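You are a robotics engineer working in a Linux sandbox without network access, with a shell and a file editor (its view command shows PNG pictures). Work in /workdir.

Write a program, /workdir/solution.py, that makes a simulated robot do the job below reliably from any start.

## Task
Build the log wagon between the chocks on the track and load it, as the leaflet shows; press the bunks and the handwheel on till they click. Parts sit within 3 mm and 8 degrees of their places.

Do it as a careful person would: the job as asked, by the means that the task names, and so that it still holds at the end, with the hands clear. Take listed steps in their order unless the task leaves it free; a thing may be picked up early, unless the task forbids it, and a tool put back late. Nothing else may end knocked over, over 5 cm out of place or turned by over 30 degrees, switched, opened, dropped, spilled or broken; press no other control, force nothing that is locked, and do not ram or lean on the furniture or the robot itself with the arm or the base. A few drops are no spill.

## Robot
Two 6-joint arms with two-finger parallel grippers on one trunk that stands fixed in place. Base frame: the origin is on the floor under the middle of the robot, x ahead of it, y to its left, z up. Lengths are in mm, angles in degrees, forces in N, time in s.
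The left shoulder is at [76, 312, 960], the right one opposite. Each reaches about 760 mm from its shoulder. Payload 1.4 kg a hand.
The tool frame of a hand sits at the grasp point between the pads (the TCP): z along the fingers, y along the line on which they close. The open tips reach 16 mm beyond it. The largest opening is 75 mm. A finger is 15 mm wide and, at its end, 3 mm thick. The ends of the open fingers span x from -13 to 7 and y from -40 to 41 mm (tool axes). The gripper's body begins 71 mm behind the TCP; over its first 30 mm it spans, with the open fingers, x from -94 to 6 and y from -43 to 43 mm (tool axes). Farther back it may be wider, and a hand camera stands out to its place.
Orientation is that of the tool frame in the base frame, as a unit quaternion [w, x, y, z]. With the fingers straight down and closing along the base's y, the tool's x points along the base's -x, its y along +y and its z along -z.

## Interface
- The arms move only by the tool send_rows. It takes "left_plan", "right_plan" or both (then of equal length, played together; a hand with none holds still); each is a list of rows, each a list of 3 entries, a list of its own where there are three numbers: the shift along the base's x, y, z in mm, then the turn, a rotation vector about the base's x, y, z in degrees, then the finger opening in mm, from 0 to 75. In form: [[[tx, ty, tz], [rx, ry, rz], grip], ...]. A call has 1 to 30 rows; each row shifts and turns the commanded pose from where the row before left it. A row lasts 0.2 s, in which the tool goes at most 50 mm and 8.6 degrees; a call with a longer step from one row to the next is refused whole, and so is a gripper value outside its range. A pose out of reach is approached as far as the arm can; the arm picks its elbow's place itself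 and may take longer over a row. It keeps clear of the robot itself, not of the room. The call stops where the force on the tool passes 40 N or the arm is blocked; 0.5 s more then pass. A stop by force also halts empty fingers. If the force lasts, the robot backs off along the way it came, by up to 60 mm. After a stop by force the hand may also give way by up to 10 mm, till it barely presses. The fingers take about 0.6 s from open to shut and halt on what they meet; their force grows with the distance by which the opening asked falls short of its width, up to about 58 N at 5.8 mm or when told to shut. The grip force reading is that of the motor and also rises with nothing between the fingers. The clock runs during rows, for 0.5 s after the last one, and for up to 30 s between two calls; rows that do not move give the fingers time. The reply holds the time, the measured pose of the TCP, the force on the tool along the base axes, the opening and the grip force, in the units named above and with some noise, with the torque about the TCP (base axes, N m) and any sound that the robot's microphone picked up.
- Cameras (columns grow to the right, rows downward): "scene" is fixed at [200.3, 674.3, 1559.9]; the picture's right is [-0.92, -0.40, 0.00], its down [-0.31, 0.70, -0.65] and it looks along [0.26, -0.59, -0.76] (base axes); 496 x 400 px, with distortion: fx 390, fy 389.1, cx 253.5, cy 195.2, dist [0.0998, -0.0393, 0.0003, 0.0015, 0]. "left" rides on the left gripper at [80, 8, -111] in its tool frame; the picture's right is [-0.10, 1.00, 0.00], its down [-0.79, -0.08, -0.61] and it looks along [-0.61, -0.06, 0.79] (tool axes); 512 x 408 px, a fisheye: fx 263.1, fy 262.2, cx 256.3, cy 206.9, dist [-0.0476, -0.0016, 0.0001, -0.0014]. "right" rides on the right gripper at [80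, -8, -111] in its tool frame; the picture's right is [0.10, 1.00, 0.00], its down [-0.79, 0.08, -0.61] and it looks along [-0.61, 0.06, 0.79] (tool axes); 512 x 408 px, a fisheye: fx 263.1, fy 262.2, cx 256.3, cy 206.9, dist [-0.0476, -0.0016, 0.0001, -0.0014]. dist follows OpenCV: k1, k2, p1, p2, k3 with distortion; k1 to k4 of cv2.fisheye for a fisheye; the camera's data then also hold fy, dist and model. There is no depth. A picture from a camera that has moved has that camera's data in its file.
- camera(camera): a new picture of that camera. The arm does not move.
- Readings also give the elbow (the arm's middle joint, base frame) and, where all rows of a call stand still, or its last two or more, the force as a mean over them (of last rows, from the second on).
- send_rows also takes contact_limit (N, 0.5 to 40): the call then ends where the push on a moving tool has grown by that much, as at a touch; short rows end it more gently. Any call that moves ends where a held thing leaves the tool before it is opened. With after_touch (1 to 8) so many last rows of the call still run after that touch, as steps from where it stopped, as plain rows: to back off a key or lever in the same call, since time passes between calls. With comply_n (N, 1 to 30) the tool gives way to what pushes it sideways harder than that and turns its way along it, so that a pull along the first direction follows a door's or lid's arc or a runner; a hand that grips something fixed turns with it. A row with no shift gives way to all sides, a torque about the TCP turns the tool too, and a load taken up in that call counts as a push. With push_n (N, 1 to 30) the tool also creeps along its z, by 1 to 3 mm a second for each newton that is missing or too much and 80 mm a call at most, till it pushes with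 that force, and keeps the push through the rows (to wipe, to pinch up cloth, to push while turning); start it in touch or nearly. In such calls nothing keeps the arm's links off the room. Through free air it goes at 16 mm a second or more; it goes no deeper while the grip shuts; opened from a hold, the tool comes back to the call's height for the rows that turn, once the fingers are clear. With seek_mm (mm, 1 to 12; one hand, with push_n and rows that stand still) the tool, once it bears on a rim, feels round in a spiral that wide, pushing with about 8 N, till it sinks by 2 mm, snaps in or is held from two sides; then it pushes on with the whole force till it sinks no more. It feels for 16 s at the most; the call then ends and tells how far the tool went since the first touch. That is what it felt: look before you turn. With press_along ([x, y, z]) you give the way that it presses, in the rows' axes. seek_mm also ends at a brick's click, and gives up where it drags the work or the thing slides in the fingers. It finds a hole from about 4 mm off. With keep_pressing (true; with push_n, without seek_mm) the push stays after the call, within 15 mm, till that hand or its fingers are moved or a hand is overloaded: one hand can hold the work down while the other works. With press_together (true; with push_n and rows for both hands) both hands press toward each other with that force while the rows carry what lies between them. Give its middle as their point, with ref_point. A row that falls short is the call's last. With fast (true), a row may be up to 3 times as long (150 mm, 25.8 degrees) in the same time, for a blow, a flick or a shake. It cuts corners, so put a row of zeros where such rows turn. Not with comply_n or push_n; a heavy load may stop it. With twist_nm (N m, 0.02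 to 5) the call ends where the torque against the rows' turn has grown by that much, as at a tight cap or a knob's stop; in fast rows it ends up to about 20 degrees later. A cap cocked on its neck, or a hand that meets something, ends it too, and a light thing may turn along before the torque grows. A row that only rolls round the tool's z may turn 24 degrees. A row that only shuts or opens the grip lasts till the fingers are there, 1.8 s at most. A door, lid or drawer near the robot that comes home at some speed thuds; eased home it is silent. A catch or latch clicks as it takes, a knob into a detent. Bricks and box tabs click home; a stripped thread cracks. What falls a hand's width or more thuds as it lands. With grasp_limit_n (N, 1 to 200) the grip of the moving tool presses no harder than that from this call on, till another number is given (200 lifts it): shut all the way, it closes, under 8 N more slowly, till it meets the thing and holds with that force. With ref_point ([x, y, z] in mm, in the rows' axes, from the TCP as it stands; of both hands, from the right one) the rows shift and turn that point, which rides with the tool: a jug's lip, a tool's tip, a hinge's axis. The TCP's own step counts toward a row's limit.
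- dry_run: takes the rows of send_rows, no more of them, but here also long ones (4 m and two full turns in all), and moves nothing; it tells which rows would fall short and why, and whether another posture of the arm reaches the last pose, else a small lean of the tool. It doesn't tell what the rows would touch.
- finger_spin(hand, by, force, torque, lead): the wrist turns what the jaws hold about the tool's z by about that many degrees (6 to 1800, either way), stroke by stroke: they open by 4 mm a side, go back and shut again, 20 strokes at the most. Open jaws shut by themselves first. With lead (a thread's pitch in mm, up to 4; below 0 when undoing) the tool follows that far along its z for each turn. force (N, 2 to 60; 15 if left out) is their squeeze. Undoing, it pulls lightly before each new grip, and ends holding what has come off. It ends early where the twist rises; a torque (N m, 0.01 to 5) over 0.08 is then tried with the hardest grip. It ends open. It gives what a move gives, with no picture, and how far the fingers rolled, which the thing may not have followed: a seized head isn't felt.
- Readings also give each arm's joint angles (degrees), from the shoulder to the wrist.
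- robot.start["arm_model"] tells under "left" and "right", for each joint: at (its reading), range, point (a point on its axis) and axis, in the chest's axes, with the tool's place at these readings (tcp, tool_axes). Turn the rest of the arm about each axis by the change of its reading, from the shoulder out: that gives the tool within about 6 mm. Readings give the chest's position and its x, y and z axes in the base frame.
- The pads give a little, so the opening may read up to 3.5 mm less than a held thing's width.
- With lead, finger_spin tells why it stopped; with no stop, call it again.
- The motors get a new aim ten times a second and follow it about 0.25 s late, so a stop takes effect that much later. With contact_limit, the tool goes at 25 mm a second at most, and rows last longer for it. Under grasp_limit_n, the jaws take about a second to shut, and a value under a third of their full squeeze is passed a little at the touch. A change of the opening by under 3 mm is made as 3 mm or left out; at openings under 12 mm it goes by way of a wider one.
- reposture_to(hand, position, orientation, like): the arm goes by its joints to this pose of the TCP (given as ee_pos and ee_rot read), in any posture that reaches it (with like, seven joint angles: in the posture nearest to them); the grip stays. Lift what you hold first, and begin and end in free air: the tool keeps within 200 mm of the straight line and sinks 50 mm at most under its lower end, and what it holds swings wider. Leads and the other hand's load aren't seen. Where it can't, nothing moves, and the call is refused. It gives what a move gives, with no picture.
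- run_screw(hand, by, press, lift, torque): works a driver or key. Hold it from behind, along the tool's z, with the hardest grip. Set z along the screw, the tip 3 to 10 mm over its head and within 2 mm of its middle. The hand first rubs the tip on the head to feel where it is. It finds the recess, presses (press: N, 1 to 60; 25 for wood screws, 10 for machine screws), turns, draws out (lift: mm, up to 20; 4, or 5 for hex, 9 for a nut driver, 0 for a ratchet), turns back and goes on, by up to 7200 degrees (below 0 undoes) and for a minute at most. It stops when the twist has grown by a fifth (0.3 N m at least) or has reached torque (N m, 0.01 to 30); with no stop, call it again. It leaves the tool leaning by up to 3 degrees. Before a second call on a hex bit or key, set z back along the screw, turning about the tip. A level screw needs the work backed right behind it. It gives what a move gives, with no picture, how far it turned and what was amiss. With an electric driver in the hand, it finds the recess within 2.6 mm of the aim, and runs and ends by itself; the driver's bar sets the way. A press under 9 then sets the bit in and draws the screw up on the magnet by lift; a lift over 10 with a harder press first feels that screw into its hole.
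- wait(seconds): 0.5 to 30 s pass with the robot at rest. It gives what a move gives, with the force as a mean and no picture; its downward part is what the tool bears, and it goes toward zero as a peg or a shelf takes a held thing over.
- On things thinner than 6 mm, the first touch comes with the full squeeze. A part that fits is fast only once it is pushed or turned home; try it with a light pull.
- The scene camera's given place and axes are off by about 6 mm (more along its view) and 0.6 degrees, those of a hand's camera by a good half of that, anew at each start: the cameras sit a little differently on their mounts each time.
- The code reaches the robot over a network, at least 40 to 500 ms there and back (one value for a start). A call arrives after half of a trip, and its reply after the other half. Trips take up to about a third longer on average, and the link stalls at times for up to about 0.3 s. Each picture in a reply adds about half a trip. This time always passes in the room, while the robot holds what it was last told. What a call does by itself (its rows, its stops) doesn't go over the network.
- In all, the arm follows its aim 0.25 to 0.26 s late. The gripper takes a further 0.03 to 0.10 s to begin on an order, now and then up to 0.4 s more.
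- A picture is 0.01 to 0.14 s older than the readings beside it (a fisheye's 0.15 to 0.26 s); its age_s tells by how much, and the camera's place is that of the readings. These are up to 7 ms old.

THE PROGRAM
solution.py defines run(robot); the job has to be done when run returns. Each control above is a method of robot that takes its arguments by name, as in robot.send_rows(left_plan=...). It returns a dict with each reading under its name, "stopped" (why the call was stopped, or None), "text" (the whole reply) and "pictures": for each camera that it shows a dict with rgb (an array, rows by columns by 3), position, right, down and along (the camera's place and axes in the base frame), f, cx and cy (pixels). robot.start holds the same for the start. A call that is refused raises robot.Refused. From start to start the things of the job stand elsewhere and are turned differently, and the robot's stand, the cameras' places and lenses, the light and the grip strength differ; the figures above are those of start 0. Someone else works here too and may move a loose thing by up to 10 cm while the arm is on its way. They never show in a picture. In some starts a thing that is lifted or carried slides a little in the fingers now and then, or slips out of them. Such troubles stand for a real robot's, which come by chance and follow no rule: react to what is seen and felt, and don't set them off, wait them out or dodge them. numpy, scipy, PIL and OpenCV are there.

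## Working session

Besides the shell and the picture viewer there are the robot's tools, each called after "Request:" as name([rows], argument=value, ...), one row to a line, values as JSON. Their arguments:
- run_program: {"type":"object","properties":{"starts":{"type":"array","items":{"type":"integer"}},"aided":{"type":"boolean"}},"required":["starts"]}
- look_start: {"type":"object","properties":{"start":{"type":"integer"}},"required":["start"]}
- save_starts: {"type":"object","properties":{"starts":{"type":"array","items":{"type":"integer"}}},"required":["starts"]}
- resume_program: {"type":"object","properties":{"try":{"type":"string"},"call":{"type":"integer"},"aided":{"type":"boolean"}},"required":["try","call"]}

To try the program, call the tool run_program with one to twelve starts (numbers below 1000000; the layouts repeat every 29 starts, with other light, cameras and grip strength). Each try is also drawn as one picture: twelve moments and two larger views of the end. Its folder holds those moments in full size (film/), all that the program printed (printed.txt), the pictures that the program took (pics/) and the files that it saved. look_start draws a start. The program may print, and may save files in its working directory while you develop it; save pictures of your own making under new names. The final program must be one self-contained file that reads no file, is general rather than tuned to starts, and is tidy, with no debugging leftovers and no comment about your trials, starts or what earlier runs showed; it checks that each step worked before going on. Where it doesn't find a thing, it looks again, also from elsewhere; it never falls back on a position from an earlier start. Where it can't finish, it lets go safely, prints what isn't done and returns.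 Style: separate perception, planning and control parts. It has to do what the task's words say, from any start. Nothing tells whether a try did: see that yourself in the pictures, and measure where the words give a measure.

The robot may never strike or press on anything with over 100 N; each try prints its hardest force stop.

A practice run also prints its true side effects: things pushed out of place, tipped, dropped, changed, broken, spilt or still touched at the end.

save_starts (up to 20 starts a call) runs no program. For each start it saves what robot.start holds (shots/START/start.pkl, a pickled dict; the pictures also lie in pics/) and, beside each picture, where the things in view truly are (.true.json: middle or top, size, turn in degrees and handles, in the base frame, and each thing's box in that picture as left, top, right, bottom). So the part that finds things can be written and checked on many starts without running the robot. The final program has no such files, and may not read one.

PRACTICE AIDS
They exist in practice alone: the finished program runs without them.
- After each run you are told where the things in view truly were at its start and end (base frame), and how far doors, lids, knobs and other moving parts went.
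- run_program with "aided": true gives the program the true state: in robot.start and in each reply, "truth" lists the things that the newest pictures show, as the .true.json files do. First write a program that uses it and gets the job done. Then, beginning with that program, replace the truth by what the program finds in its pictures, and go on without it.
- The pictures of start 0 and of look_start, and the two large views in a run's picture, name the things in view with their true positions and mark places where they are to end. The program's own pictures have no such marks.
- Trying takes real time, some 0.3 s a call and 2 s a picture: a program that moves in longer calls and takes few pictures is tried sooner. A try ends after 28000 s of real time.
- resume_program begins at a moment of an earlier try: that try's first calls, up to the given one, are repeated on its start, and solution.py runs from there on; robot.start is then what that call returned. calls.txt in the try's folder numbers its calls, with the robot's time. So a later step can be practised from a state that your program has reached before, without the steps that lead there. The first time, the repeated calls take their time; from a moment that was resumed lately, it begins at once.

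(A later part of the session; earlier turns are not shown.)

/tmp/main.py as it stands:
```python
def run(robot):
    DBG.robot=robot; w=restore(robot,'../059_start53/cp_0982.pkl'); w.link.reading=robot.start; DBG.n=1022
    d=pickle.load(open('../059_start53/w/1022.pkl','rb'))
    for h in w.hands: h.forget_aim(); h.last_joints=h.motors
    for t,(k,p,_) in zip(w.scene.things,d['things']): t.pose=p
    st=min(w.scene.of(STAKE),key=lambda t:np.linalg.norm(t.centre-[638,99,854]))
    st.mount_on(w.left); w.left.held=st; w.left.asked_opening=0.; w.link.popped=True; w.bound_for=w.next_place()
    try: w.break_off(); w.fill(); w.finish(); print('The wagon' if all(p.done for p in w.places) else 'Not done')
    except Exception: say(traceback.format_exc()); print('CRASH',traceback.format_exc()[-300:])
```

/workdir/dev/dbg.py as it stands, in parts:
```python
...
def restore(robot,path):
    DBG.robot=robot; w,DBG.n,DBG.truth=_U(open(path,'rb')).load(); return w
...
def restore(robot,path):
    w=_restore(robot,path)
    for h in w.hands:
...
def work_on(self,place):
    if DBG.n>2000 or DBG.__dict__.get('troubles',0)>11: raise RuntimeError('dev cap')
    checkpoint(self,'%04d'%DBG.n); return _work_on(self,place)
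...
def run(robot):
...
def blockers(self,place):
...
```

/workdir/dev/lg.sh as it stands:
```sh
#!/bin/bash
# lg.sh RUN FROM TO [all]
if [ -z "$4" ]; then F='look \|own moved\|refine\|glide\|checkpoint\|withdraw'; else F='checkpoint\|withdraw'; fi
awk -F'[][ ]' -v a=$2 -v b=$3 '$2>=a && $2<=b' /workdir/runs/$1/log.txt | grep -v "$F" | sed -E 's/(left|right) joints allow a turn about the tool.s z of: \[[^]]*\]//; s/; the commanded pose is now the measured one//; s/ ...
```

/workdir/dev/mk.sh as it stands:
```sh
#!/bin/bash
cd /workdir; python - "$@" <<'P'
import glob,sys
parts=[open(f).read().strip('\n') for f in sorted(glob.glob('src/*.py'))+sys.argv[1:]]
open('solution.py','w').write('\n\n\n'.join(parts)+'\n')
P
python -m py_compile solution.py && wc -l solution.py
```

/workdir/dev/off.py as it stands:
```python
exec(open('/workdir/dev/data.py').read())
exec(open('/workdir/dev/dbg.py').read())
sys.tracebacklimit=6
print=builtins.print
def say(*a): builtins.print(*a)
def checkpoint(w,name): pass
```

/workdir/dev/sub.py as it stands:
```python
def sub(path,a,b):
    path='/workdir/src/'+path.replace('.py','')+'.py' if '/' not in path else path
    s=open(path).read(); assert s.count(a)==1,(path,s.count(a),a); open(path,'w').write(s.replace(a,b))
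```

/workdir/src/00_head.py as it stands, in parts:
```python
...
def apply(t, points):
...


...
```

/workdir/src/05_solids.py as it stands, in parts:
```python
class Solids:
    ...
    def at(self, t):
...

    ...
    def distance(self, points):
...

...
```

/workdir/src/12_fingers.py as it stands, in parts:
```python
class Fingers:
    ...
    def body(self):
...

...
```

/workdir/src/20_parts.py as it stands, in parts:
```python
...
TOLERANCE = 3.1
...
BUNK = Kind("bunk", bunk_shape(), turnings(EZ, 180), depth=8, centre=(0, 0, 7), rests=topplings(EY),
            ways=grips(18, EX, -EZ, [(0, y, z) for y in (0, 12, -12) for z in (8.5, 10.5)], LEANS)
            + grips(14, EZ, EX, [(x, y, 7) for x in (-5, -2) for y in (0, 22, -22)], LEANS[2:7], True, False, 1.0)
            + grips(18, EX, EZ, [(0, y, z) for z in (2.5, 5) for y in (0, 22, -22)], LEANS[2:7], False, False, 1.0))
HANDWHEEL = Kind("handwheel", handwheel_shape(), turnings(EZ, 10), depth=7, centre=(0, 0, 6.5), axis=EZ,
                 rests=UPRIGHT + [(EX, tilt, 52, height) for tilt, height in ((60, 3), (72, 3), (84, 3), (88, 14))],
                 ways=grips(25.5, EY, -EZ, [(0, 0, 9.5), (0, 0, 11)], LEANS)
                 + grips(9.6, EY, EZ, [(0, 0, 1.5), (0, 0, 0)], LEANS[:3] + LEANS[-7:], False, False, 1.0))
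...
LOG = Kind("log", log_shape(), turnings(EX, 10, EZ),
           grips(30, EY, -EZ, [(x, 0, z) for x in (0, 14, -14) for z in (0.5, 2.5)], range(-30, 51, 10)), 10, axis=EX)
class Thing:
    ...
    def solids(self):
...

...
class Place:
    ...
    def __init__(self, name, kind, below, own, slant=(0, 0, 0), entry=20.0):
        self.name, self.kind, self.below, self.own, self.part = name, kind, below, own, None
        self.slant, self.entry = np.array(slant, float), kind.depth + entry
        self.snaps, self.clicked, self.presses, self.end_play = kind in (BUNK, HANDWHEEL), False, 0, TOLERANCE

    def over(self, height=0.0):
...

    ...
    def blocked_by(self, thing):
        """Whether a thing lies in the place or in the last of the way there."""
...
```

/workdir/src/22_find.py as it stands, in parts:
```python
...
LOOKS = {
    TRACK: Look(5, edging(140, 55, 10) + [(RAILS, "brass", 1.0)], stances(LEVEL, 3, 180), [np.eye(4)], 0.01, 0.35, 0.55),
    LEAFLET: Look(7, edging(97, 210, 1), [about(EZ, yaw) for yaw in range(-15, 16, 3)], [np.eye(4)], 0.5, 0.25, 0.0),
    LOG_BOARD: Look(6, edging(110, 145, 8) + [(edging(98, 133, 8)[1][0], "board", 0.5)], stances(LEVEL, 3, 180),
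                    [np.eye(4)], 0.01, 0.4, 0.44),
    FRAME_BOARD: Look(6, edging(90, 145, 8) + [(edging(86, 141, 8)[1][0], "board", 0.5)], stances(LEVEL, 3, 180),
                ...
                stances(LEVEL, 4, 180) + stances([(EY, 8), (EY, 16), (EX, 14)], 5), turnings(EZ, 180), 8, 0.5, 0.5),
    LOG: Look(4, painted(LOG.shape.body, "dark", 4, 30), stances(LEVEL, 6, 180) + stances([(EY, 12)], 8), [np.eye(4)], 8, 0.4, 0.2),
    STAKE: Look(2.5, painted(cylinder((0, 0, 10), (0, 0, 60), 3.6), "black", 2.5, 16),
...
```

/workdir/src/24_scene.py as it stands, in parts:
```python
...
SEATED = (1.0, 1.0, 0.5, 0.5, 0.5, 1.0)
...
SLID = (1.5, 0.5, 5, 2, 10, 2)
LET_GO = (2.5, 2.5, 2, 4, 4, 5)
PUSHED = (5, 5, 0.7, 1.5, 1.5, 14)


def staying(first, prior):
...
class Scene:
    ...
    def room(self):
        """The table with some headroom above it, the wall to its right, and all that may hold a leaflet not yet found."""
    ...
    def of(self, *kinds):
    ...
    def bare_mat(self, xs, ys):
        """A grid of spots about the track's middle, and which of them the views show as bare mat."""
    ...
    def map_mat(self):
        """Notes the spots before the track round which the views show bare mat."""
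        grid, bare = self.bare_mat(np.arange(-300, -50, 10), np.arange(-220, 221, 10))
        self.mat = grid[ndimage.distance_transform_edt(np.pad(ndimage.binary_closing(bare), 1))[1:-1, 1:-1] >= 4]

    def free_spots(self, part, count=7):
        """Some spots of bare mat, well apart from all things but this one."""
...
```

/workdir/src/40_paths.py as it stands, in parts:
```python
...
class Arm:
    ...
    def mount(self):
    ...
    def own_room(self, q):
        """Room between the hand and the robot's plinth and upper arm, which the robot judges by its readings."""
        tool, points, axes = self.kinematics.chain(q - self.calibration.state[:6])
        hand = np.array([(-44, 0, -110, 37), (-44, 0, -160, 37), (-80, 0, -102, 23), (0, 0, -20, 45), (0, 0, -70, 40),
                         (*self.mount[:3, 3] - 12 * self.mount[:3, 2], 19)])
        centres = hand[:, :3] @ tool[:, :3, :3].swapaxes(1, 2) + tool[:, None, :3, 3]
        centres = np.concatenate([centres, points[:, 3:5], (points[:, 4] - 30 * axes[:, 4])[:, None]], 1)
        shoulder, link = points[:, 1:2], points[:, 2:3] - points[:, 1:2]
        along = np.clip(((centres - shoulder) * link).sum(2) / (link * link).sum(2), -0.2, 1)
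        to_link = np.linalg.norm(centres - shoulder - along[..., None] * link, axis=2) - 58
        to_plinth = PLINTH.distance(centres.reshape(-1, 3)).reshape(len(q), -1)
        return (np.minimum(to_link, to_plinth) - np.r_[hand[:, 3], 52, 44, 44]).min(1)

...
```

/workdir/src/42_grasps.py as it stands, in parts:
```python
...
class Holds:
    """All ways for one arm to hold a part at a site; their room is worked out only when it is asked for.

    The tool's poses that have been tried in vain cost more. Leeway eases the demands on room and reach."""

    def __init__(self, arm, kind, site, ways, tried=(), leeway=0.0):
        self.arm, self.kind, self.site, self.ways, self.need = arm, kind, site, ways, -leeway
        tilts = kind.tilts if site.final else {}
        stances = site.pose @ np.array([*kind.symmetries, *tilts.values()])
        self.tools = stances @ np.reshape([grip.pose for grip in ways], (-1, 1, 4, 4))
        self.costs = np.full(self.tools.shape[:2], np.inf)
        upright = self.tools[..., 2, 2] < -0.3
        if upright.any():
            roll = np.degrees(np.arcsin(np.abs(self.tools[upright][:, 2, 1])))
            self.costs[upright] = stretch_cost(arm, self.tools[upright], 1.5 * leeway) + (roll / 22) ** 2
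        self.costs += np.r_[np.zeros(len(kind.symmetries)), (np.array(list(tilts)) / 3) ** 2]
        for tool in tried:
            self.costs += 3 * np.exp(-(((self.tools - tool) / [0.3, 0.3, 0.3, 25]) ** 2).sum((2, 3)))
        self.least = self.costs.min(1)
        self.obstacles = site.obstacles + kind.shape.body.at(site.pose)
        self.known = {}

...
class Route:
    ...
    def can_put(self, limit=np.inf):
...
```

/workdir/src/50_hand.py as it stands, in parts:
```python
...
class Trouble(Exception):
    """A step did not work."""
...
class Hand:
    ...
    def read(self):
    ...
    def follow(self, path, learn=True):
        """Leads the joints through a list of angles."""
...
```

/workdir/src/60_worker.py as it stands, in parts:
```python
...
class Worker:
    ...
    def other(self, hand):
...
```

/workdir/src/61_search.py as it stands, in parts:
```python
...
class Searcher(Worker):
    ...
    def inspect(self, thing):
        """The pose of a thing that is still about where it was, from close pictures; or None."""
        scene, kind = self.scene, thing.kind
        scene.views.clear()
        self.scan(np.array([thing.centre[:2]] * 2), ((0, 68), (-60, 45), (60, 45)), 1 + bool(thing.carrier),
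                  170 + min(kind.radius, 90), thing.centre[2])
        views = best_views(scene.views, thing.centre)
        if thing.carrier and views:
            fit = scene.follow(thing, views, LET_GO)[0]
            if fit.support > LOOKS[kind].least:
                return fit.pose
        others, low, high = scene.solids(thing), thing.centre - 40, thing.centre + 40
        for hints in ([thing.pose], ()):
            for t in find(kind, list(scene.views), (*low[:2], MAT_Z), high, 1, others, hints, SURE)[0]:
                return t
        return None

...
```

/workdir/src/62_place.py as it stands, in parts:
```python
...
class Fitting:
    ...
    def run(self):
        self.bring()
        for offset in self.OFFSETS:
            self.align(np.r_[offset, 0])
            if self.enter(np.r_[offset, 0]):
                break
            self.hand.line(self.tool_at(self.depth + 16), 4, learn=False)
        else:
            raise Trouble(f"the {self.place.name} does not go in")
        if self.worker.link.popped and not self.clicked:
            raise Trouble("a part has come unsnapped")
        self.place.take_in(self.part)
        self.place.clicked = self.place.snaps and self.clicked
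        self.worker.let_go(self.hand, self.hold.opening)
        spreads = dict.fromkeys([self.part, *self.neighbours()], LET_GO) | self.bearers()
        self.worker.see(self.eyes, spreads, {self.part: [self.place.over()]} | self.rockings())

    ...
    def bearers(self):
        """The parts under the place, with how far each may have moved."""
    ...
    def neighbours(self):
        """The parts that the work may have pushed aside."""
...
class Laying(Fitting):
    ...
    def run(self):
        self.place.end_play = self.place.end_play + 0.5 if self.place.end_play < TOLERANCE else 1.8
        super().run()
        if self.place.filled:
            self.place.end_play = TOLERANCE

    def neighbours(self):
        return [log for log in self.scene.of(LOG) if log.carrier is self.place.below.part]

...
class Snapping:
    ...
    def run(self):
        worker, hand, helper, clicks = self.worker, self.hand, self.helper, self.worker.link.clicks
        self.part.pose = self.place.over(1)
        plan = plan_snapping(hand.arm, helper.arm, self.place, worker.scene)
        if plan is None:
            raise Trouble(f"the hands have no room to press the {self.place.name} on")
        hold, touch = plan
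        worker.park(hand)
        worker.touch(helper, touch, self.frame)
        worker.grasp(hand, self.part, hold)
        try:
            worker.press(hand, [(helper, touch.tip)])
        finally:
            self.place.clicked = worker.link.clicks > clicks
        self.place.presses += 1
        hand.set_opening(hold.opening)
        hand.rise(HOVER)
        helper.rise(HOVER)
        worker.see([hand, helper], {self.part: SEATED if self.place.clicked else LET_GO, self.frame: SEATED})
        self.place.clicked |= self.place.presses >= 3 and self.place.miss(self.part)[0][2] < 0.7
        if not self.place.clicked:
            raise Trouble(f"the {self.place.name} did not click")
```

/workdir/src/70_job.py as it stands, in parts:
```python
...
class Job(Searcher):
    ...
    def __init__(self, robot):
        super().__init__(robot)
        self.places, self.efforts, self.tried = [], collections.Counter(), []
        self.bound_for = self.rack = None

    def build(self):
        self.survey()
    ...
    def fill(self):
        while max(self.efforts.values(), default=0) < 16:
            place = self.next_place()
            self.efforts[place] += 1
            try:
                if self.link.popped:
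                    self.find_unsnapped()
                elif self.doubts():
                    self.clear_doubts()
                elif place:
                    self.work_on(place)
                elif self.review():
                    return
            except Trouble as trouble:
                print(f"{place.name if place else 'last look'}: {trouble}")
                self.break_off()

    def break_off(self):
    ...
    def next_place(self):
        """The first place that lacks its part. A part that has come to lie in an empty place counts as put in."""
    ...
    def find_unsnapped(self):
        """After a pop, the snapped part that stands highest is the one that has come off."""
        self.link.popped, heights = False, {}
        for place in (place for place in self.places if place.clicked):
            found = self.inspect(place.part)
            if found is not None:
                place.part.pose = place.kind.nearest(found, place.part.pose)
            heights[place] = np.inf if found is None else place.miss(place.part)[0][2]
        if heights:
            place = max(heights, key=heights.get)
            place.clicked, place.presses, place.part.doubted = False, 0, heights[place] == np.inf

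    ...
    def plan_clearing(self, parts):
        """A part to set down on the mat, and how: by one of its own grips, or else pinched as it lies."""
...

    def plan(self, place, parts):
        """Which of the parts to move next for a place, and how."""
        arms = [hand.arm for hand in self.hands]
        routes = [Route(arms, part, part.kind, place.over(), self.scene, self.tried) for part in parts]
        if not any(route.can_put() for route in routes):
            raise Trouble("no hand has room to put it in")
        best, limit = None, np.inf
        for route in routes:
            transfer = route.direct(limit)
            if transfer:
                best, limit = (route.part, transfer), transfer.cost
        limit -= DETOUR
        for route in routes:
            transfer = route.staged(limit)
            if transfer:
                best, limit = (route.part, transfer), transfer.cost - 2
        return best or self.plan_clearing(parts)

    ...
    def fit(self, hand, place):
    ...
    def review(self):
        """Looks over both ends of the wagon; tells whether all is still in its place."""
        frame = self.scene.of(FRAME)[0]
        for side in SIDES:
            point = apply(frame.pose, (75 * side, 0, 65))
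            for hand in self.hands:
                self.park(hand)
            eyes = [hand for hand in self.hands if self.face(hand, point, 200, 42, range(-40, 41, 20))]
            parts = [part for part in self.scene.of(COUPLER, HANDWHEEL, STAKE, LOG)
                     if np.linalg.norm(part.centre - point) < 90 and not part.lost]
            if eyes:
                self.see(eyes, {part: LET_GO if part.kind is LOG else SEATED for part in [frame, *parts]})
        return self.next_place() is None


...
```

```bash
cd /workdir; cat > /tmp/a2.py <<'E'
exec(open('/workdir/dev/off.py').read())
import os; os.chdir('/workdir/runs/065_start85')
w=restore(None,'cp_1283.pkl')
place=w.places[-3]; top=w.places[-1].part
print(place.name, len(LOG.shape.skin), top.centre, top.carrier.kind.name)
shape, skin = LOG.shape, apply(top.pose, LOG.shape.skin)
for h in (0,5,12):
    t=place.over(h); print(h, shape.body.at(t).distance(skin).min(), top.solids.distance(apply(t, shape.skin)).min())
print(place.blocked_by(top), [ (p.name,p.filled) for p in w.places[-3:]], [p.part.centre for p in w.places[-3:]])
print(w.blockers(place))
E
python3 /tmp/a2.py 2>&1 | tail -30; cat src/05_solids.py | sed -n 95,160p
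```

```text
far log 88 [479.2  145.91 870.69] frame
0 1.0685080620506149 1.2058454064051292
5 -0.11071063507874612 -0.11316088730089291
12 -1.8479700641418333 -0.9603452463636266
False [('far log', np.False_), ('near log', np.True_), ('top log', np.True_)] [array([495.75, 148.68, 844.2 ]), array([463.13, 144.22, 844.58]), array([479.2 , 145.91, 870.69])]
PLAN BLOCKERS far log [('log', array([495.75, 148.68, 844.2 ]))]
[<__main__.Thing object at 0x7f9da425fd10>]
        for sign in (-1, 1) if is_round else ():
            points, outward = circle(t[:3, 3] + sign * half[2] * axes[2], half[0], step, t[:3, :3])
            found.append(np.stack(np.broadcast_arrays(points, outward, sign * axes[2]), 1))
        for k, a, b in () if is_round else itertools.product(range(3), (-1, 1), (-1, 1)):
            i, j = (k + 1) % 3, (k + 2) % 3
            points = t[:3, 3] + a * half[i] * axes[i] + b * half[j] * axes[j] + np.outer(spaced(half[k], step), axes[k])
            found.append(np.stack(np.broadcast_arrays(points, a * axes[i], b * axes[j]), 1))
    return np.concatenate(found)


def thinned(points, count):
    """So many of the points, spread evenly."""
    chosen, room = [], np.linalg.norm(points - points.mean(0), axis=1) + 1e3
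    for _ in range(min(count, len(points))):
        chosen.append(points[room.argmax()])
        room = np.minimum(room, np.linalg.norm(points - chosen[-1], axis=1))
    return np.array(chosen)


class Shape:
    """A rigid thing as the cameras see it: its body, and the lines that show on it, with rings and a slot underneath."""

    def __init__(self, body, step=3.0, drawn=None, rings=(), slot=None):
        self.body, self.step = body, step
        self.drawn = body if drawn is None else drawn
        edges = sharp_edges(self.drawn, step)
        point, one, other = edges.transpose(1, 0, 2)
        free = [body.distance(point + 0.3 * (a * one + b * other)) > 0 for a, b in ((1, -1), (-1, 1), (1, 1))]
        self.kept = (free[0] == free[1]) & free[2]
        edges = edges[self.kept]
        lines = [np.stack([edges[:, 0], np.cross(edges[:, 1], edges[:, 2]), edges[:, 1], edges[:, 2]], 1)]
        for centre, radius, normal in rings:
            rot = cylinder((0, 0, 0), normal, 1).poses[0, :3, :3]
            points, outward = circle(np.array(centre, float), radius, step / 2, rot)
            lines.append(np.stack(np.broadcast_arrays(points, np.cross(rot[:, 2], outward), rot[:, 2], rot[:, 2]), 1))
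        if slot is not None:
            mouth = sharp_edges(slot, step / 2)
            mouth = mouth[mouth[:, 1:, 2].min(1) < -0.5]
            lines.append(np.stack(np.broadcast_arrays(mouth[:, 0], np.cross(mouth[:, 1], mouth[:, 2]), -EZ, -EZ), 1))
        self.lines = np.concatenate(lines)
        self.hull = sharp_edges(body, 8.0)[:, 0]
        shafts = [t[:3, 3] + np.outer(spaced(half[2], 10), t[:3, 2]) + side * half[0] * t[:3, k]
                  for t, half in zip(body.poses[body.round], body.halves[body.round]) for k in (0, 1) for side in SIDES]
        self.skin = thinned(np.concatenate([self.hull, *shafts]), 90)

    def outline(self, eye):
        """Points and directions of the lines that the eye (given in the shape's axes) sees."""
        points, tangents, one, other = self.lines.transpose(1, 0, 2)
        sight = unit(eye - points)
        facing = np.maximum((sight * one).sum(1), (sight * other).sum(1)) > 0.1
        points, tangents = [points[facing]], [tangents[facing]]
        for t, half in zip(self.drawn.poses[self.drawn.round], self.drawn.halves[self.drawn.round]):
            x, y, _ = (eye - t[:3, 3]) @ t[:3, :3]
            if half[2] < 1.5 or np.hypot(x, y) < 1.5 * half[0]:
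                continue
            along = spaced(half[2], self.step)
            for side in (-1, 1):
                angle = np.arctan2(y, x) + side * np.arccos(half[0] / np.hypot(x, y))
                rim = t[:3, 3] + half[0] * (np.cos(angle) * t[:3, 0] + np.sin(angle) * t[:3, 1])
                points.append(rim + np.outer(along, t[:3, 2]))
                tangents.append(np.tile(t[:3, 2], (len(along), 1)))
        points, tangents = np.concatenate(points), np.concatenate(tangents)
        seen = ~self.body.hides(points, eye) & (np.abs((unit(eye - points) * tangents).sum(1)) < 0.95)
        return points[seen], tangents[seen]
```

```bash
cd /workdir; cp -r src dev/src_bak8; cat > /tmp/e1.py <<'E'
exec(open('/workdir/dev/sub.py').read())
sub('22_find','[np.eye(4)], 8, 0.4, 0.2),','[np.eye(4)], 8, 0.5, 0.2),')
sub('24_scene','''LET_GO = (2.5, 2.5, 2, 4, 4, 5)
''','''LET_GO = (2.5, 2.5, 2, 4, 4, 5)
LAID = (2.0, 2.5, 0.4, 0.4, 0.4, 1.5)
''')
sub('24_scene','''        grid, bare = self.bare_mat(np.arange(-300, -50, 10), np.arange(-220, 221, 10))
        self.mat = grid[ndimage.distance_transform_edt(np.pad(ndimage.binary_closing(bare), 1))[1:-1, 1:-1] >= 4]
''','''        grid, bare = self.bare_mat(np.arange(-300, -50, 10), np.arange(-220, 221, 10))
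        margins = ndimage.distance_transform_edt(np.pad(ndimage.binary_closing(bare), 1))[1:-1, 1:-1]
        self.mat = grid[(margins >= 4) & (grid[..., 0] > NEAREST_X)]
''')
sub('24_scene','''PUSHED = (5, 5, 0.7, 1.5, 1.5, 14)
''','''PUSHED = (5, 5, 0.7, 1.5, 1.5, 14)
NEAREST_X = 245.0
''')
sub('24_scene','"""Notes the spots before the track round which the views show bare mat."""','"""Notes the spots before the track round which the views show bare mat, but for those too near the trunk."""')
sub('40_paths','''        hand = np.array([(-44, 0, -110, 37), (-44, 0, -160, 37), (-80, 0, -102, 23), (0, 0, -20, 45), (0, 0, -70, 40),
                         (*self.mount[:3, 3] - 12 * self.mount[:3, 2], 19)])
''','''        hand = np.array([(-44, 0, -110, 37), (-44, 0, -160, 37), (-80, 0, -102, 23), (0, 0, -20, 45), (0, 0, -70, 40),
                         (-82, -32, -80, 15), (-82, 32, -80, 15), (*self.mount[:3, 3] - 12 * self.mount[:3, 2], 19)])
''')
sub('42_grasps','''        for tool in tried:
            self.costs += 3 * np.exp(-(((self.tools - tool) / [0.3, 0.3, 0.3, 25]) ** 2).sum((2, 3)))
''','''        failures = sum(np.exp(-(((self.tools - tool) / [0.3, 0.3, 0.3, 25]) ** 2).sum((2, 3))) for tool in tried)
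        self.costs += np.where(site.final or failures < 2.7, 3 * failures, np.inf)
''')
sub('42_grasps','''    The tool's poses that have been tried in vain cost more. Leeway eases the demands on room and reach."""''',
'''    The tool's poses that have been tried in vain cost more, and at last are left out.
    Leeway eases the demands on room and reach."""''')
# places
sub('20_parts','''        self.snaps, self.clicked, self.presses, self.end_play = kind in (BUNK, HANDWHEEL), False, 0, TOLERANCE''',
'''        self.snaps, self.clicked, self.tries, self.end_play = kind in (BUNK, HANDWHEEL), False, 0, TOLERANCE''')
sub('62_place','''        self.place.end_play = self.place.end_play + 0.5 if self.place.end_play < TOLERANCE else 1.8
        super().run()
        if self.place.filled:
            self.place.end_play = TOLERANCE
''','''        self.place.end_play = 1.8 + 0.5 * self.place.tries
        super().run()
        self.place.tries += 1
        self.place.end_play += 0.8 * self.place.filled
''')
sub('62_place','''        spreads = dict.fromkeys([self.part, *self.neighbours()], LET_GO) | self.bearers()
''','''        spreads = {self.part: LET_GO} | dict.fromkeys(self.neighbours(), LAID) | self.bearers()
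''')
sub('62_place','''        return [log for log in self.scene.of(LOG) if log.carrier is self.place.below.part]''',
'''        return [log for log in self.scene.of(LOG) if log.carrier is self.place.below.part and log is not self.part]''')
sub('62_place','self.place.presses += 1','self.place.tries += 1')
sub('62_place','self.place.presses >= 3','self.place.tries >= 3')
sub('70_job','place.clicked, place.presses, place.part.doubted','place.clicked, place.tries, place.part.doubted')
sub('61_search','''            fit = scene.follow(thing, views, LET_GO)[0]
            if fit.support > LOOKS[kind].least:
''','''            fit = scene.follow(thing, views, LAID if kind is LOG else LET_GO)[0]
            if fit.support > LOOKS[kind].least:
''')
sub('70_job','LET_GO if part.kind is LOG else SEATED','LAID if part.kind is LOG else SEATED')
sub('70_job','''                elif place:
                    self.work_on(place)
                elif self.review():
                    return
''','''                elif place:
                    self.reviewed = False
                    self.work_on(place)
                elif self.reviewed:
                    return
                else:
                    self.review()
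''')
sub('70_job','''        self.bound_for = self.rack = None

''','''        self.bound_for, self.rack, self.reviewed = None, None, False

''')
sub('70_job','''        """Looks over both ends of the wagon; tells whether all is still in its place."""''','''        """Looks over both ends of the wagon, to see whether all is still in its place."""''')
sub('70_job','''        return self.next_place() is None
''','''        self.reviewed = True
''')
sub('70_job','''        if not any(route.can_put() for route in routes):
            raise Trouble("no hand has room to put it in")
''','''        if not any(route.can_put() for route in routes):
            return self.plan_unloading(place)
''')
sub('70_job','''    def plan(self, place, parts):
''','''    def plan_unloading(self, place):
        """How to take off the last of the later parts beside a place, where they leave the fingers no room."""
        middle = apply(place.over(), [place.kind.centre])
        later = [other.part for other in self.places[self.places.index(place) + 1:]
                 if other.filled and not other.clicked and other.part.solids.distance(middle)[0] < 60]
        clearing = self.plan_clearing(later[-1:])
        if clearing is None:
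            raise Trouble("no hand has room to put it in")
        return clearing

    def plan(self, place, parts):
''')
E
python3 /tmp/e1.py; sed -i 's/presses/tries/g; s/>11: raise/>22: raise/; s/DBG.n>2000/DBG.n>2600/' dev/dbg.py; cat >> dev/dbg.py <<'E'
_restore6=restore
def restore(robot,path):
    w=_restore6(robot,path); w.reviewed=getattr(w,'reviewed',False)
    for p in w.places: p.tries=getattr(p,'tries',0)
    w.scene.mat=w.scene.mat[w.scene.mat[:,0]>NEAREST_X]
    return w
E
cat dev/resm.sh; grep -n "presses" src/*
```

```text
#!/bin/bash
# dev/resm.sh RUN:CALL ...   (one per start)
cd /workdir
cat > /tmp/main.py <<P
def run(robot):
    here=os.path.basename(os.getcwd()).split('_')[1]
    r,c=[s.split(':') for s in "$*".split() if s.split(':')[0].split('_')[1]==here][0]
    DBG.robot=robot; w=restore(robot,'../%s/cp_%04d.pkl'%(r,int(c))); w.link.reading=robot.start; save_lens(robot)
    try: w.fill(); w.finish(); print('The wagon' if all(p.done for p in w.places) else 'Not done')
    except Exception: say(traceback.format_exc()); print('CRASH',traceback.format_exc()[-300:])
P
dev/mk.sh dev/dbg.py /tmp/main.py
src/62_place.py:138:    """Puts in a part and presses it on before it lets go."""
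src/62_place.py:159:    """Grasps a part that sits loosely in its place and presses it home, while the other hand keeps the wagon from tipping.
src/62_place.py:161:    One that shows to be right down after three full presses is home, though its click was not heard."""
```

```bash
cd /workdir; dev/resm.sh 065_start76:992 065_start85:1283 065_start86:487 | tail -2; python3 -c "import ast;ast.parse(open('/workdir/solution.py').read())"; head -3 runs/065_start76/calls.txt; ls runs/065_start76/../ | tail -1
```

```text
3267 solution.py
1 1.9 s send_rows
2 2.1 s camera
3 4.6 s send_rows
065_start86
```

Request:
resume_program(try="065_start76", call=992)

```text
start 76: the program ran to its end; ended at 1991 s after 183 calls; force stops 0; side effects: none; picture: runs/066_start76/film.png
truly, at the start (base frame, mm): wheelset middle [390.0, -72.0, 764.0], turned 178.0 degrees; wheelset middle [309.0, -293.0, 764.0], turned -33.0 degrees; wagon frame middle [429.0, 407.0, 785.0], turned -4.0 degrees; knuckle coupler middle [473.0, 332.0, 756.0], turned 137.0 degrees; knuckle coupler middle [641.0, 333.0, 748.0], turned -178.0 degrees; stake middle [301.0, 328.0, 783.0], turned -94.0 degrees; stake middle [338.0, 325.0, 783.0], turned -94.0 degrees; stake middle [375.0, 323.0, 783.0], turned -94.0 degrees; stake middle [412.0, 320.0, 783.0], turned -94.0 degrees; log middle [559.0, -175.0, 765.0], turned -90.0 degrees; log middle [503.0, -175.0, 765.0], turned -90.0 degrees; log middle [447.0, -175.0, 765.0], turned -90.0 degrees; log bunk middle [336.0, -207.0, 757.0], turned -94.0 degrees; log bunk middle [288.0, -140.0, 753.0], turned 3.0 degrees; brake handwheel middle [537.0, 273.0, 756.0], turned 179.0 degrees; chocked track middle [485.0, 100.0, 758.0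], turned -90.0 degrees
truly, at the end (base frame, mm): wheelset middle [485.0, 48.0, 784.0], turned -90.0 degrees; wagon frame middle [486.0, 100.0, 810.0], turned -91.0 degrees; knuckle coupler middle [488.0, 226.0, 803.0], turned 89.0 degrees; knuckle coupler middle [484.0, -26.0, 803.0], turned -91.0 degrees; stake middle [450.0, 48.0, 850.0], turned -46.0 degrees; stake middle [521.0, 152.0, 850.0], turned -44.0 degrees; stake middle [520.0, 48.0, 850.0], turned -76.0 degrees; stake middle [451.0, 152.0, 850.0], turned 134.0 degrees; log middle [486.0, 99.0, 870.0], turned -91.0 degrees; log middle [501.0, 100.0, 845.0], turned -91.0 degrees; log middle [471.0, 100.0, 845.0], turned -91.0 degrees; log bunk middle [486.0, 152.0, 823.0], turned -90.0 degrees; log bunk middle [485.0, 48.0, 823.0], turned -91.0 degrees; brake handwheel middle [458.0, 2.0, 845.0], turned 76.0 degrees; wagon frame board middle [427.0, 367.0, 752.0], turned -94.0 degrees; yellow duster middle [554.0, -412.0, 765.0], its own corners [[538.0, -449.0, 743.0], [430.0, -430.0, 747.0], [512.0, -416.0, 794.0], [672.0, -448.0, 744.0]], 27% lying open
The wagon
```

Request:
resume_program(try="065_start85", call=1283)

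```text
start 85: the program ran to its end; ended at 3006 s after 239 calls; force stops 0; side effects: none; picture: runs/067_start85/film.png
truly, at the start (base frame, mm): wheelset middle [310.0, -61.0, 768.0], turned -17.0 degrees; wheelset middle [346.0, -133.0, 768.0], turned -88.0 degrees; wagon frame middle [441.0, 445.0, 785.0], turned 1.0 degrees; knuckle coupler middle [475.0, 358.0, 756.0], turned -89.0 degrees; knuckle coupler middle [697.0, 388.0, 748.0], turned -93.0 degrees; stake middle [321.0, 354.0, 783.0], turned -89.0 degrees; stake middle [358.0, 355.0, 783.0], turned -89.0 degrees; stake middle [395.0, 356.0, 783.0], turned -89.0 degrees; stake middle [432.0, 357.0, 783.0], turned -89.0 degrees; log middle [542.0, -140.0, 765.0], turned -88.0 degrees; log middle [486.0, -142.0, 765.0], turned -88.0 degrees; log middle [430.0, -144.0, 765.0], turned -88.0 degrees; log bunk middle [348.0, -187.0, 757.0], turned -88.0 degrees; log bunk middle [349.0, -235.0, 757.0], turned -88.0 degrees; brake handwheel middle [598.0, 472.0, 748.0], turned -108.0 degrees; wagon frame board middle [442.0, 405.0, 752.0], turned -89.0 degrees
truly, at the end (base frame, mm): wheelset middle [485.0, 203.0, 784.0], turned 90.0 degrees; wheelset middle [485.0, 98.0, 784.0], turned -90.0 degrees; wagon frame middle [486.0, 151.0, 810.0], turned -90.0 degrees; knuckle coupler middle [486.0, 277.0, 803.0], turned 90.0 degrees; knuckle coupler middle [485.0, 25.0, 803.0], turned -90.0 degrees; stake middle [451.0, 99.0, 850.0], turned -165.0 degrees; stake middle [521.0, 99.0, 850.0], turned 14.0 degrees; stake middle [451.0, 203.0, 850.0], turned -76.0 degrees; stake middle [522.0, 203.0, 850.0], turned 44.0 degrees; log middle [471.0, 151.0, 845.0], turned 90.0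 degrees; log middle [487.0, 151.0, 870.0], turned 89.0 degrees; log middle [502.0, 151.0, 845.0], turned 89.0 degrees; log bunk middle [486.0, 99.0, 823.0], turned -91.0 degrees; log bunk middle [486.0, 203.0, 823.0], turned -90.0 degrees; brake handwheel middle [459.0, 53.0, 845.0], turned -65.0 degrees; wagon frame board middle [442.0, 405.0, 752.0], turned -89.0 degrees
The wagon
```

Request:
resume_program(try="065_start86", call=487)

```text
start 86: the program ran to its end; ended at 1245 s after 248 calls; force stops 0; side effects: none; picture: runs/068_start86/film.png
truly, at the start (base frame, mm): wheelset middle [273.0, -214.0, 768.0], turned 117.0 degrees; wheelset middle [312.0, -296.0, 768.0], turned -88.0 degrees; wagon frame middle [385.0, 296.0, 785.0], turned 3.0 degrees; knuckle coupler middle [422.0, 211.0, 756.0], turned -87.0 degrees; knuckle coupler middle [687.0, 250.0, 748.0], turned -25.0 degrees; stake middle [268.0, 202.0, 783.0], turned -87.0 degrees; stake middle [305.0, 204.0, 783.0], turned -87.0 degrees; stake middle [342.0, 206.0, 783.0], turned -87.0 degrees; stake middle [379.0, 208.0, 783.0], turned -87.0 degrees; log middle [508.0, -304.0, 765.0], turned -88.0 degrees; log middle [452.0, -306.0, 765.0], turned -88.0 degrees; log middle [396.0, -307.0, 765.0], turned -88.0 degrees; log bunk middle [314.0, -350.0, 757.0], turned -88.0 degrees; log bunk middle [225.0, -327.0, 751.0], turned 13.0 degrees; brake handwheel middle [528.0, 198.0, 756.0], turned -88.0 degrees; chocked track middle [435.0, 0.0, 758.0], turned -90.0 degrees
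truly, at the end (base frame, mm): wheelset middle [437.0, 55.0, 784.0], turned 91.0 degrees; wheelset middle [436.0, 158.0, 764.0], turned -88.0 degrees; wagon frame middle [438.0, 115.0, 803.0], turned -88.0 degrees; knuckle coupler middle [434.0, 234.0, 762.0], turned 90.0 degrees; knuckle coupler middle [441.0, -8.0, 830.0], turned -88.0 degrees; stake middle [268.0, 202.0, 783.0], turned -87.0 degrees; stake middle [305.0, 204.0, 783.0], turned -87.0 degrees; stake middle [342.0, 206.0, 783.0], turned -87.0 degrees; stake middle [379.0, 208.0, 783.0], turned -87.0 degrees; log middle [508.0, -304.0, 765.0], turned -88.0 degrees; log middle [452.0, -306.0, 765.0], turned -88.0 degrees; log middle [396.0, -307.0, 765.0], turned -88.0 degrees; log bunk middle [437.0, 168.0, 801.0], turned -88.0 degrees; log bunk middle [315.0, 43.0, 749.0], turned -90.0 degrees; brake handwheel middle [528.0, 198.0, 756.0], turned -88.0 degrees; wheel and log board middle [394.0, -307.0, 748.0], turned -88.0 degrees
Not done
```

```bash
cd /workdir; for r in runs/06[678]_*; do echo == $r; grep -E "RESULT|SNAPPED|RAKED|PRINT|BLOCKERS|PLAN" $r/log.txt | cut -c1-200; done
```

```text
== runs/066_start76
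[992 1s] PLAN BLOCKERS far log [('log', array([516.97, 107.78, 844.19]))]
[992 6s] PLAN far log [485.93 105.16 844.3 ] left cost 3.9 take [ 0.65 -0.01 -0.76] 46 put [ 0.  0. -1.] 36 stage [335.68 112.97 756.33] 5.1s
[1017 9s] PLAN BLOCKERS far log [('log', array([516.97, 107.78, 844.19]))]
[1017 10s] PLAN far log [516.97 107.78 844.19] left cost 0.1 take [ 0.   -0.34 -0.94] 46 put [ 0.   -0.35 -0.94] 38 stage None 0.1s
[1063 20s]    run RESULT far log [-0.14 -0.34 -0.07] 0.1
[1063 26s] PLAN near log [334.59 113.33 756.33] left cost 3.8 take [-0. -0. -1.] 46 put [ 0.64 -0.01 -0.77] 38 stage None 6.5s
[1111 37s]    run RESULT near log [0.3  0.75 0.37] 0.2
[1111 37s] PLAN top log [ 574.71 -170.92  765.39] right cost 1.7 take [ 0.08  0.65 -0.76] 46 put [ 0.15  0.64 -0.76] 38 stage None 0.2s
[1161 48s]    run RESULT top log [ 0.77 -0.02  0.71] 0.6
[1175 52s] PRINT The wagon
== runs/067_start85
[1283 1s] PLAN BLOCKERS far log [('log', array([495.75, 148.68, 844.2 ]))]
[1283 5s] PLAN far log [479.2  145.91 870.69] left cost 0.1 take [-0.06 -0.17 -0.98] 46 put [ 0.17  0.   -0.98] 36 stage [314.91 132.16 756.33] 3.9s
[1311 10s] PLAN BLOCKERS far log [('log', array([495.75, 148.68, 844.2 ]))]
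[1311 15s] PLAN far log [462.85 144.14 844.6 ] left cost 3.3 take [ 0.6  -0.01 -0.8 ] 46 put [ 0.  0. -1.] 36 stage [279.76 195.22 756.33] 5.3s
[1341 19s] PLAN BLOCKERS far log [('log', array([495.75, 148.68, 844.2 ]))]
[1341 19s] PLAN far log [495.75 148.68 844.2 ] left cost 0.0 take [ 0.03  0.18 -0.98] 46 put [ 0.   -0.17 -0.98] 38 stage None 0.2s
[1409 34s]    run RESULT far log [-0.04  0.37 -0.08] 0.9
[1409 42s] PLAN near log [315.54 133.94 756.35] left cost 3.7 take [ 0.02  0.   -1.  ] 46 put [ 0.64 -0.   -0.77] 38 stage None 7.4s
[1455 54s]    run RESULT near log [1.14 1.25 0.41] 0.9
[1455 54s] PLAN top log [279.51 194.79 756.32] left cost 0.1 take [ 0.01  0.   -1.  ] 46 put [ 0. -0. -1.] 38 stage None 0.2s
[1508 66s]    run RESULT top log [-0.18  1.68 -0.37] 0.4
[1522 72s] PRINT The wagon
== runs/068_start86
[487 3s] PLAN right bunk [ 209.98 -330.45  751.1 ] right cost 8.5 take [ 0.08 -0.16 -0.98] 30 put [ 0.17  0.84 -0.52] 20 stage [275.96 -14.03 742.  ] 2.8s
[520 12s] PLAN right bunk [276.7  -17.95 748.96] right cost 8.5 take [ 0.  0. -1.] 34 put [ 0.    0.85 -0.53] 24 stage [275.96 -21.03 750.9 ] 2.9s
[551 24s] PLAN right bunk [275.32  -4.72 748.91] right cost 8.5 take [ 0.    0.02 -1.  ] 34 put [ 0.    0.85 -0.53] 24 stage [275.96 -21.03 750.9 ] 3.1s
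[583 35s] PLAN right bunk [276.72  -5.46 748.91] right cost 8.5 take [ 0.    0.01 -1.  ] 34 put [ 0.    0.85 -0.53] 24 stage [275.96 -21.03 750.9 ] 3.4s
[615 47s] PLAN right bunk [275.93  -0.05 749.11] right cost 8.6 take [ 0.    0.02 -1.  ] 34 put [ 0.    0.85 -0.53] 24 stage [275.96 -21.03 750.9 ] 3.0s
[647 60s] PLAN right bunk [276.86   2.03 749.2 ] right cost 8.6 take [ 0.    0.01 -1.  ] 34 put [ 0.    0.85 -0.53] 24 stage [275.96 -21.03 750.9 ] 3.2s
[679 69s] PLAN right bunk [276.49 -21.78 751.16] left cost 8.4 take [ 0.    0.01 -1.  ] 30 put [-0.   -0.85 -0.53] 20 stage [275.96 -14.03 742.  ] 3.0s
[683 70s] PRINT right bunk: the bunk is not where it was
[704 84s] PLAN right bunk [302.36  62.36 751.37] right cost 8.6 take [ 0.18 -0.   -0.98] 30 put [ 0.17  0.84 -0.52] 20 stage [300.16  46.26 742.  ] 3.5s
[735 90s] PRINT Not done
```

```bash
cd /workdir; W=200 dev/lg.sh 068_start86 487 740 a | grep -v "look \|(track)" | head -120
```

```text
487 PLAN right bunk [ 209.98 -330.45 751.1 ] right cost 8.5 take [ 0.08 -0.16 -0.98] 30 put [ 0.17 0.84 -0.52] 20 stage [275.96 -14.03 742. ] 2.8s
491 bunk 0.86/73 own moved [ 0.03 0.08 -0. 0.02 -0. -0.25] at [ 203.21 -332.01 750.82]
494 bunk 0.82/75 own moved [ 0.05 0.04 -0. -0. 0.3 0.15] at [ 203.26 -331.97 750.82]
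498 glide right left -1.0 off [ 0.33 -0.55] F [-1.6 -1.2 1.2] 4 calls
500 bunk 0.82/61 own moved [ 0.48 0.24 -0.01 -0.18 0.29 -0.52] at [ 203.54 -331.77 750.81]
502 bunk 0.75/59 own moved [ 0.06 0.03 0.12 0.17 0.05 -0.11] at [ 203.96 -330.33 775.06]
502 take opening 13.4
505 bunk 0.74/61 own moved [-0.15 0.06 -0.56 0.07 0.48 -0.05] at [273.68 -20.22 772.03]
507 bunk 0.66/59 own moved [-0.06 -0.06 -0.04 -0.01 -0.34 0.07] at [277.38 -18.51 755.66]
511 glide right left -0.1 off [0.39 0.18] F [ 0.4 -1.4 2.2] 4 calls
513 let_go [ 0.7 0.7 -3.7]
514 bunk 0.69/144 own moved [ 0.62 -3.16 -0.24 1.13 -0.52 -0.52] at [276.96 -17.01 741.76]
514 set_down None
520 refine bunk [276.7 -17.95 748.96] s0.81 p0.57 up -1.00 3 1.8s
520 FIND bunk 1 3 views -> [array([276.7 , -17.95, 748.96])] 0
520 search [276.68 -17.98 755.96]
520 PLAN right bunk [276.7 -17.95 748.96] right cost 8.5 take [ 0. 0. -1.] 34 put [ 0. 0.85 -0.53] 24 stage [275.96 -21.03 750.9 ] 2.9s
523 bunk 0.85/118 own moved [ 0.06 0.15 0. 0.13 -0.08 0.07] at [276.74 -17.82 755.96]
526 bunk 0.86/118 own moved [-0.02 -0.04 -0. 0.21 -0.01 -0.07] at [276.72 -17.86 755.96]
529 glide right left 0.2 off [-0.5 -0.17] F [-2.2 -1.9 1.4] 3 calls
531 bunk 0.77/93 own moved [ 0.04 0.54 0.02 0.11 -0.01 0.36] at [276.77 -17.36 755.98]
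533 bunk 0.79/93 own moved [ 0.01 -0.03 0.05 -0.04 -0.04 0.06] at [275.79 -18.4 779.7 ]
533 take opening 16.8
535 bunk 0.68/92 own moved [-0.06 0.07 -0.23 -0.13 0.35 -0.31] at [275.68 -22.2 781.49]
537 bunk 0.69/92 own moved [ 0.01 -0.09 0.02 -0.17 -0.1 0.06] at [274.61 -18.98 765.7 ]
542 glide right left -1.9 off [-0.01 -0.92] F [-2.1 -0.7 3.1] 5 calls
544 let_go [ 0.4 0.9 -2.8]
545 bunk MISSING own moved [0. 0. 0. 0. 0. 0.] at [275.95 -21.95 750.9 ]
545 set_down None
551 FIND bunk 1 3 views -> [] 1
551 refine bunk [275.32 -4.72 748.91] s0.84 p0.55 up -1.00 3 1.5s
551 refine bunk [269.1 -4.65 749.05] s0.58 p0.51 up 1.00 3 3.2s
551 FIND bunk 1 3 views -> [array([275.32, -4.72, 748.91])] 1
551 search [275.3 -4.85 755.91]
551 PLAN right bunk [275.32 -4.72 748.91] right cost 8.5 take [ 0. 0.02 -1. ] 34 put [ 0. 0.85 -0.53] 24 stage [275.96 -21.03 750.9 ] 3.1s
554 bunk 0.85/118 own moved [ 0.17 0.09 0.01 0.09 -0.17 -0.05] at [275.48 -4.76 755.92]
557 bunk 0.85/118 own moved [-0.13 0.07 -0. -0.12 -0.01 0. ] at [275.34 -4.69 755.91]
561 glide right left -0.3 off [-0.25 0.1 ] F [ 0. -0.4 1.9] 4 calls
563 bunk 0.73/95 own moved [ 0.29 0.18 0.05 -0.2 -0.01 0.42] at [275.63 -4.48 755.96]
565 bunk 0.75/96 own moved [-0.04 -0.07 -0.06 0.02 0.35 0.08] at [275.14 -5.9 778.55]
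565 take opening 17.2
567 bunk 0.68/95 own moved [-0.05 0.09 -0.18 -0.04 0.16 -0.38] at [275.04 -22.13 782.23]
569 bunk 0.69/96 own moved [-0. -0.13 0.01 -0.16 -0.04 0.24] at [275.6 -19.45 766.24]
574 glide right left 0.1 off [0.6 0.59] F [-0.7 -0.4 2.5] 5 calls
576 let_go [ 0.6 1.6 -2.7]
577 bunk MISSING own moved [0. 0. 0. 0. 0. 0.] at [276.55 -20.44 750.9 ]
577 set_down None
583 refine bunk [276.72 -5.46 748.91] s0.82 p0.54 up -1.00 3 2.9s
583 FIND bunk 1 3 views -> [array([276.72, -5.46, 748.91])] 0
583 search [276.71 -5.54 755.91]
583 PLAN right bunk [276.72 -5.46 748.91] right cost 8.5 take [ 0. 0.01 -1. ] 34 put [ 0. 0.85 -0.53] 24 stage [275.96 -21.03 750.9 ] 3.4s
586 bunk 0.85/118 own moved [ 0.01 0.06 0. 0.09 -0.32 -0.01] at [276.72 -5.48 755.91]
589 bunk 0.87/118 own moved [-0.05 0.07 -0. 0.16 0.01 -0.09] at [276.67 -5.4 755.91]
593 glide right left 0.3 off [0.21 0.49] F [-1.2 -0.4 1.6] 4 calls
595 bunk 0.75/94 own moved [ 0.2 -0.32 0.03 0.36 -0.05 0.23] at [276.87 -5.59 755.94]
597 bunk 0.74/94 own moved [ 0.01 -0.04 0.04 -0.06 -0.1 0.11] at [277.6 -5.05 778.59]
597 take opening 17.0
599 bunk 0.69/93 own moved [-0.07 0.1 -0.3 -0.09 0.26 -0.51] at [275.99 -20.96 782.7 ]
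601 bunk 0.68/94 own moved [ 0.02 -0.1 0.16 -0.17 0.19 0.28] at [277.71 -19.07 766.25]
606 glide right left -0.2 off [-0.62 0.66] F [-0.1 0.5 1.1] 5 calls
608 let_go [ 1.4 2.1 -3.5]
609 bunk MISSING own moved [0. 0. 0. 0. 0. 0.] at [275.33 -20.37 750.9 ]
609 set_down None
615 FIND bunk 1 3 views -> [] 1
615 refine bunk [275.93 -0.05 749.11] s0.82 p0.55 up -1.00 3 1.6s
615 refine bunk [269.26 -0.08 749.3 ] s0.56 p0.49 up 1.00 3 3.2s
615 FIND bunk 1 3 views -> [array([275.93, -0.05, 749.11])] 1
615 search [275.92 -0.18 756.11]
615 PLAN right bunk [275.93 -0.05 749.11] right cost 8.6 take [ 0. 0.02 -1. ] 34 put [ 0. 0.85 -0.53] 24 stage [275.96 -21.03 750.9 ] 3.0s
618 bunk 0.86/118 own moved [-0.02 0.16 -0. -0.02 -0.31 -0.02] at [275.89 -0.03 756.11]
621 bunk 0.87/118 own moved [-0.02 0.03 -0. -0.07 0.1 0.01] at [275.88 0. 756.11]
625 glide right left -0.7 off [-0.05 0.13] F [-1.4 -0.3 1.6] 4 calls
627 bunk 0.74/96 own moved [ 0.57 -0.32 0.08 0.16 0. 0.2 ] at [276.44 0.11 756.2 ]
629 bunk 0.72/95 own moved [-0.02 0.02 -0.04 -0.02 0.13 -0.09] at [276.26 -0.36 779.18]
629 take opening 17.2
631 bunk 0.68/96 own moved [-0.05 0.05 -0.15 -0.16 0.4 -0.42] at [275.12 -19.96 781.01]
633 bunk 0.67/96 own moved [ 0.01 -0.04 0.04 -0.11 0.02 0.21] at [275.68 -20.24 765.28]
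638 glide right left -0.5 off [0.04 0.2 ] F [-0.2 -0.3 1.8] 5 calls
640 let_go [ 1.4 1.3 -2.8]
641 bunk MISSING own moved [0. 0. 0. 0. 0. 0.] at [276. -20.83 750.9 ]
641 set_down None
647 FIND bunk 1 3 views -> [] 1
647 refine bunk [276.86 2.03 749.2 ] s0.83 p0.53 up -1.00 3 1.7s
647 refine bunk [276.85 2.02 749.21] s0.66 p0.58 up 1.00 3 3.2s
647 FIND bunk 1 3 views -> [array([276.86, 2.03, 749.2 ])] 0
647 search [276.82 1.95 756.2 ]
647 PLAN right bunk [276.86 2.03 749.2 ] right cost 8.6 take [ 0. 0.01 -1. ] 34 put [ 0. 0.85 -0.53] 24 stage [275.96 -21.03 750.9 ] 3.2s
650 bunk 0.87/118 own moved [-0.08 0.2 -0. 0.05 -0.01 0.15] at [276.74 2.15 756.2 ]
653 bunk 0.82/118 own moved [-0.02 0.09 -0. -0.2 -0.06 0. ] at [276.72 2.24 756.2 ]
657 glide right left -1.1 off [0.23 0.27] F [-0.7 0. 0.9] 4 calls
659 bunk 0.72/94 own moved [ 0.09 0.33 0.02 0.02 -0.05 0.07] at [276.82 2.93 756.22]
661 bunk 0.76/95 own moved [-0. 0. 0.01 0.01 0.09 -0.05] at [276.39 2.44 779.9 ]
661 take opening 17.2
663 bunk 0.69/95 own moved [-0.07 0.01 -0.23 -0.22 0.36 -0.1 ] at [275.16 -21.28 782.77]
665 bunk 0.72/96 own moved [ 0.01 0.04 0.09 -0.09 0.21 0.02] at [276.12 -18.76 765.69]
670 glide right left -1.0 off [0.22 0.09] F [ 0.2 -0.4 2.3] 5 calls
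672 let_go [ 0. 0.5 -4.6]
673 bunk 0.79/142 own moved [ 0.52 -6.23 -0.53 1.4 -0.93 -1. ] at [276.7 -27.18 750.37]
673 set_down None
679 refine bunk [276.49 -21.78 751.16] s0.71 p0.56 up -0.01 3 1.4s
679 FIND bunk 1 3 views -> [array([276.49, -21.78, 751.16])] 0
679 search [276.56 -14.78 751.2 ]
679 PLAN right bunk [276.49 -21.78 751.16] left cost 8.4 take [ 0. 0.01 -1. ] 30 put [-0. -0.85 -0.53] 20 stage [275.96 -14.03 742. ] 3.0s
683 bunk MISSING own moved [0. 0. 0. 0. 0. 0.] at [276.56 -14.78 751.2 ]
683 PRINT right bunk: the bunk is not where it was
690 FIND bunk 1 3 views -> [] 1
690 FIND bunk 1 3 views -> [] 7
704 refine bunk [302.36 62.36 751.37] s0.72 p0.53 up 0.01 5 1.6s
704 FIND bunk 1 6 views -> [array([302.36, 62.36, 751.37])] 1
704 search [302.05 55.37 751.32]
704 PLAN right bunk [302.36 62.36 751.37] right cost 8.6 take [ 0.18 -0. -0.98] 30 put [ 0.17 0.84 -0.52] 20 stage [300.16 46.26 742. ] 3.5s
707 bunk 0.85/85 own moved [-0.04 -0.15 -0. -0.01 -0.49 -0.19] at [302.01 55.22 751.32]
710 bunk 0.86/85 own moved [ 0. -0.12 -0. -0.3 0.01 -0.03] at [302.01 55.1 751.32]
713 glide right left -1.0 off [-0.41 -0.14] F [-1.4 -2.7 2.3] 3 calls
715 bunk 0.81/58 own moved [-0.13 -0.18 -0.03 -0.02 0.11 -0.34] at [301.86 54.38 751.29]
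717 bunk 0.80/59 own moved [ 0.02 -0.07 0. -0.01 0.07 0.18] at [300.31 52.49 772.03]
717 take opening 13.0
719 bunk 0.70/57 own moved [-0.13 0.21 -0.32 0.08 0.48 -0.47] at [301.35 40.64 771.24]
721 bunk 0.71/58 own moved [ 0. -0.07 0.01 0.03 -0.25 0.13] at [298.85 39.54 754.48]
724 glide right left -0.2 off [-0.78 -0.39] F [-1.7 -1. 2. ] 3 calls
```

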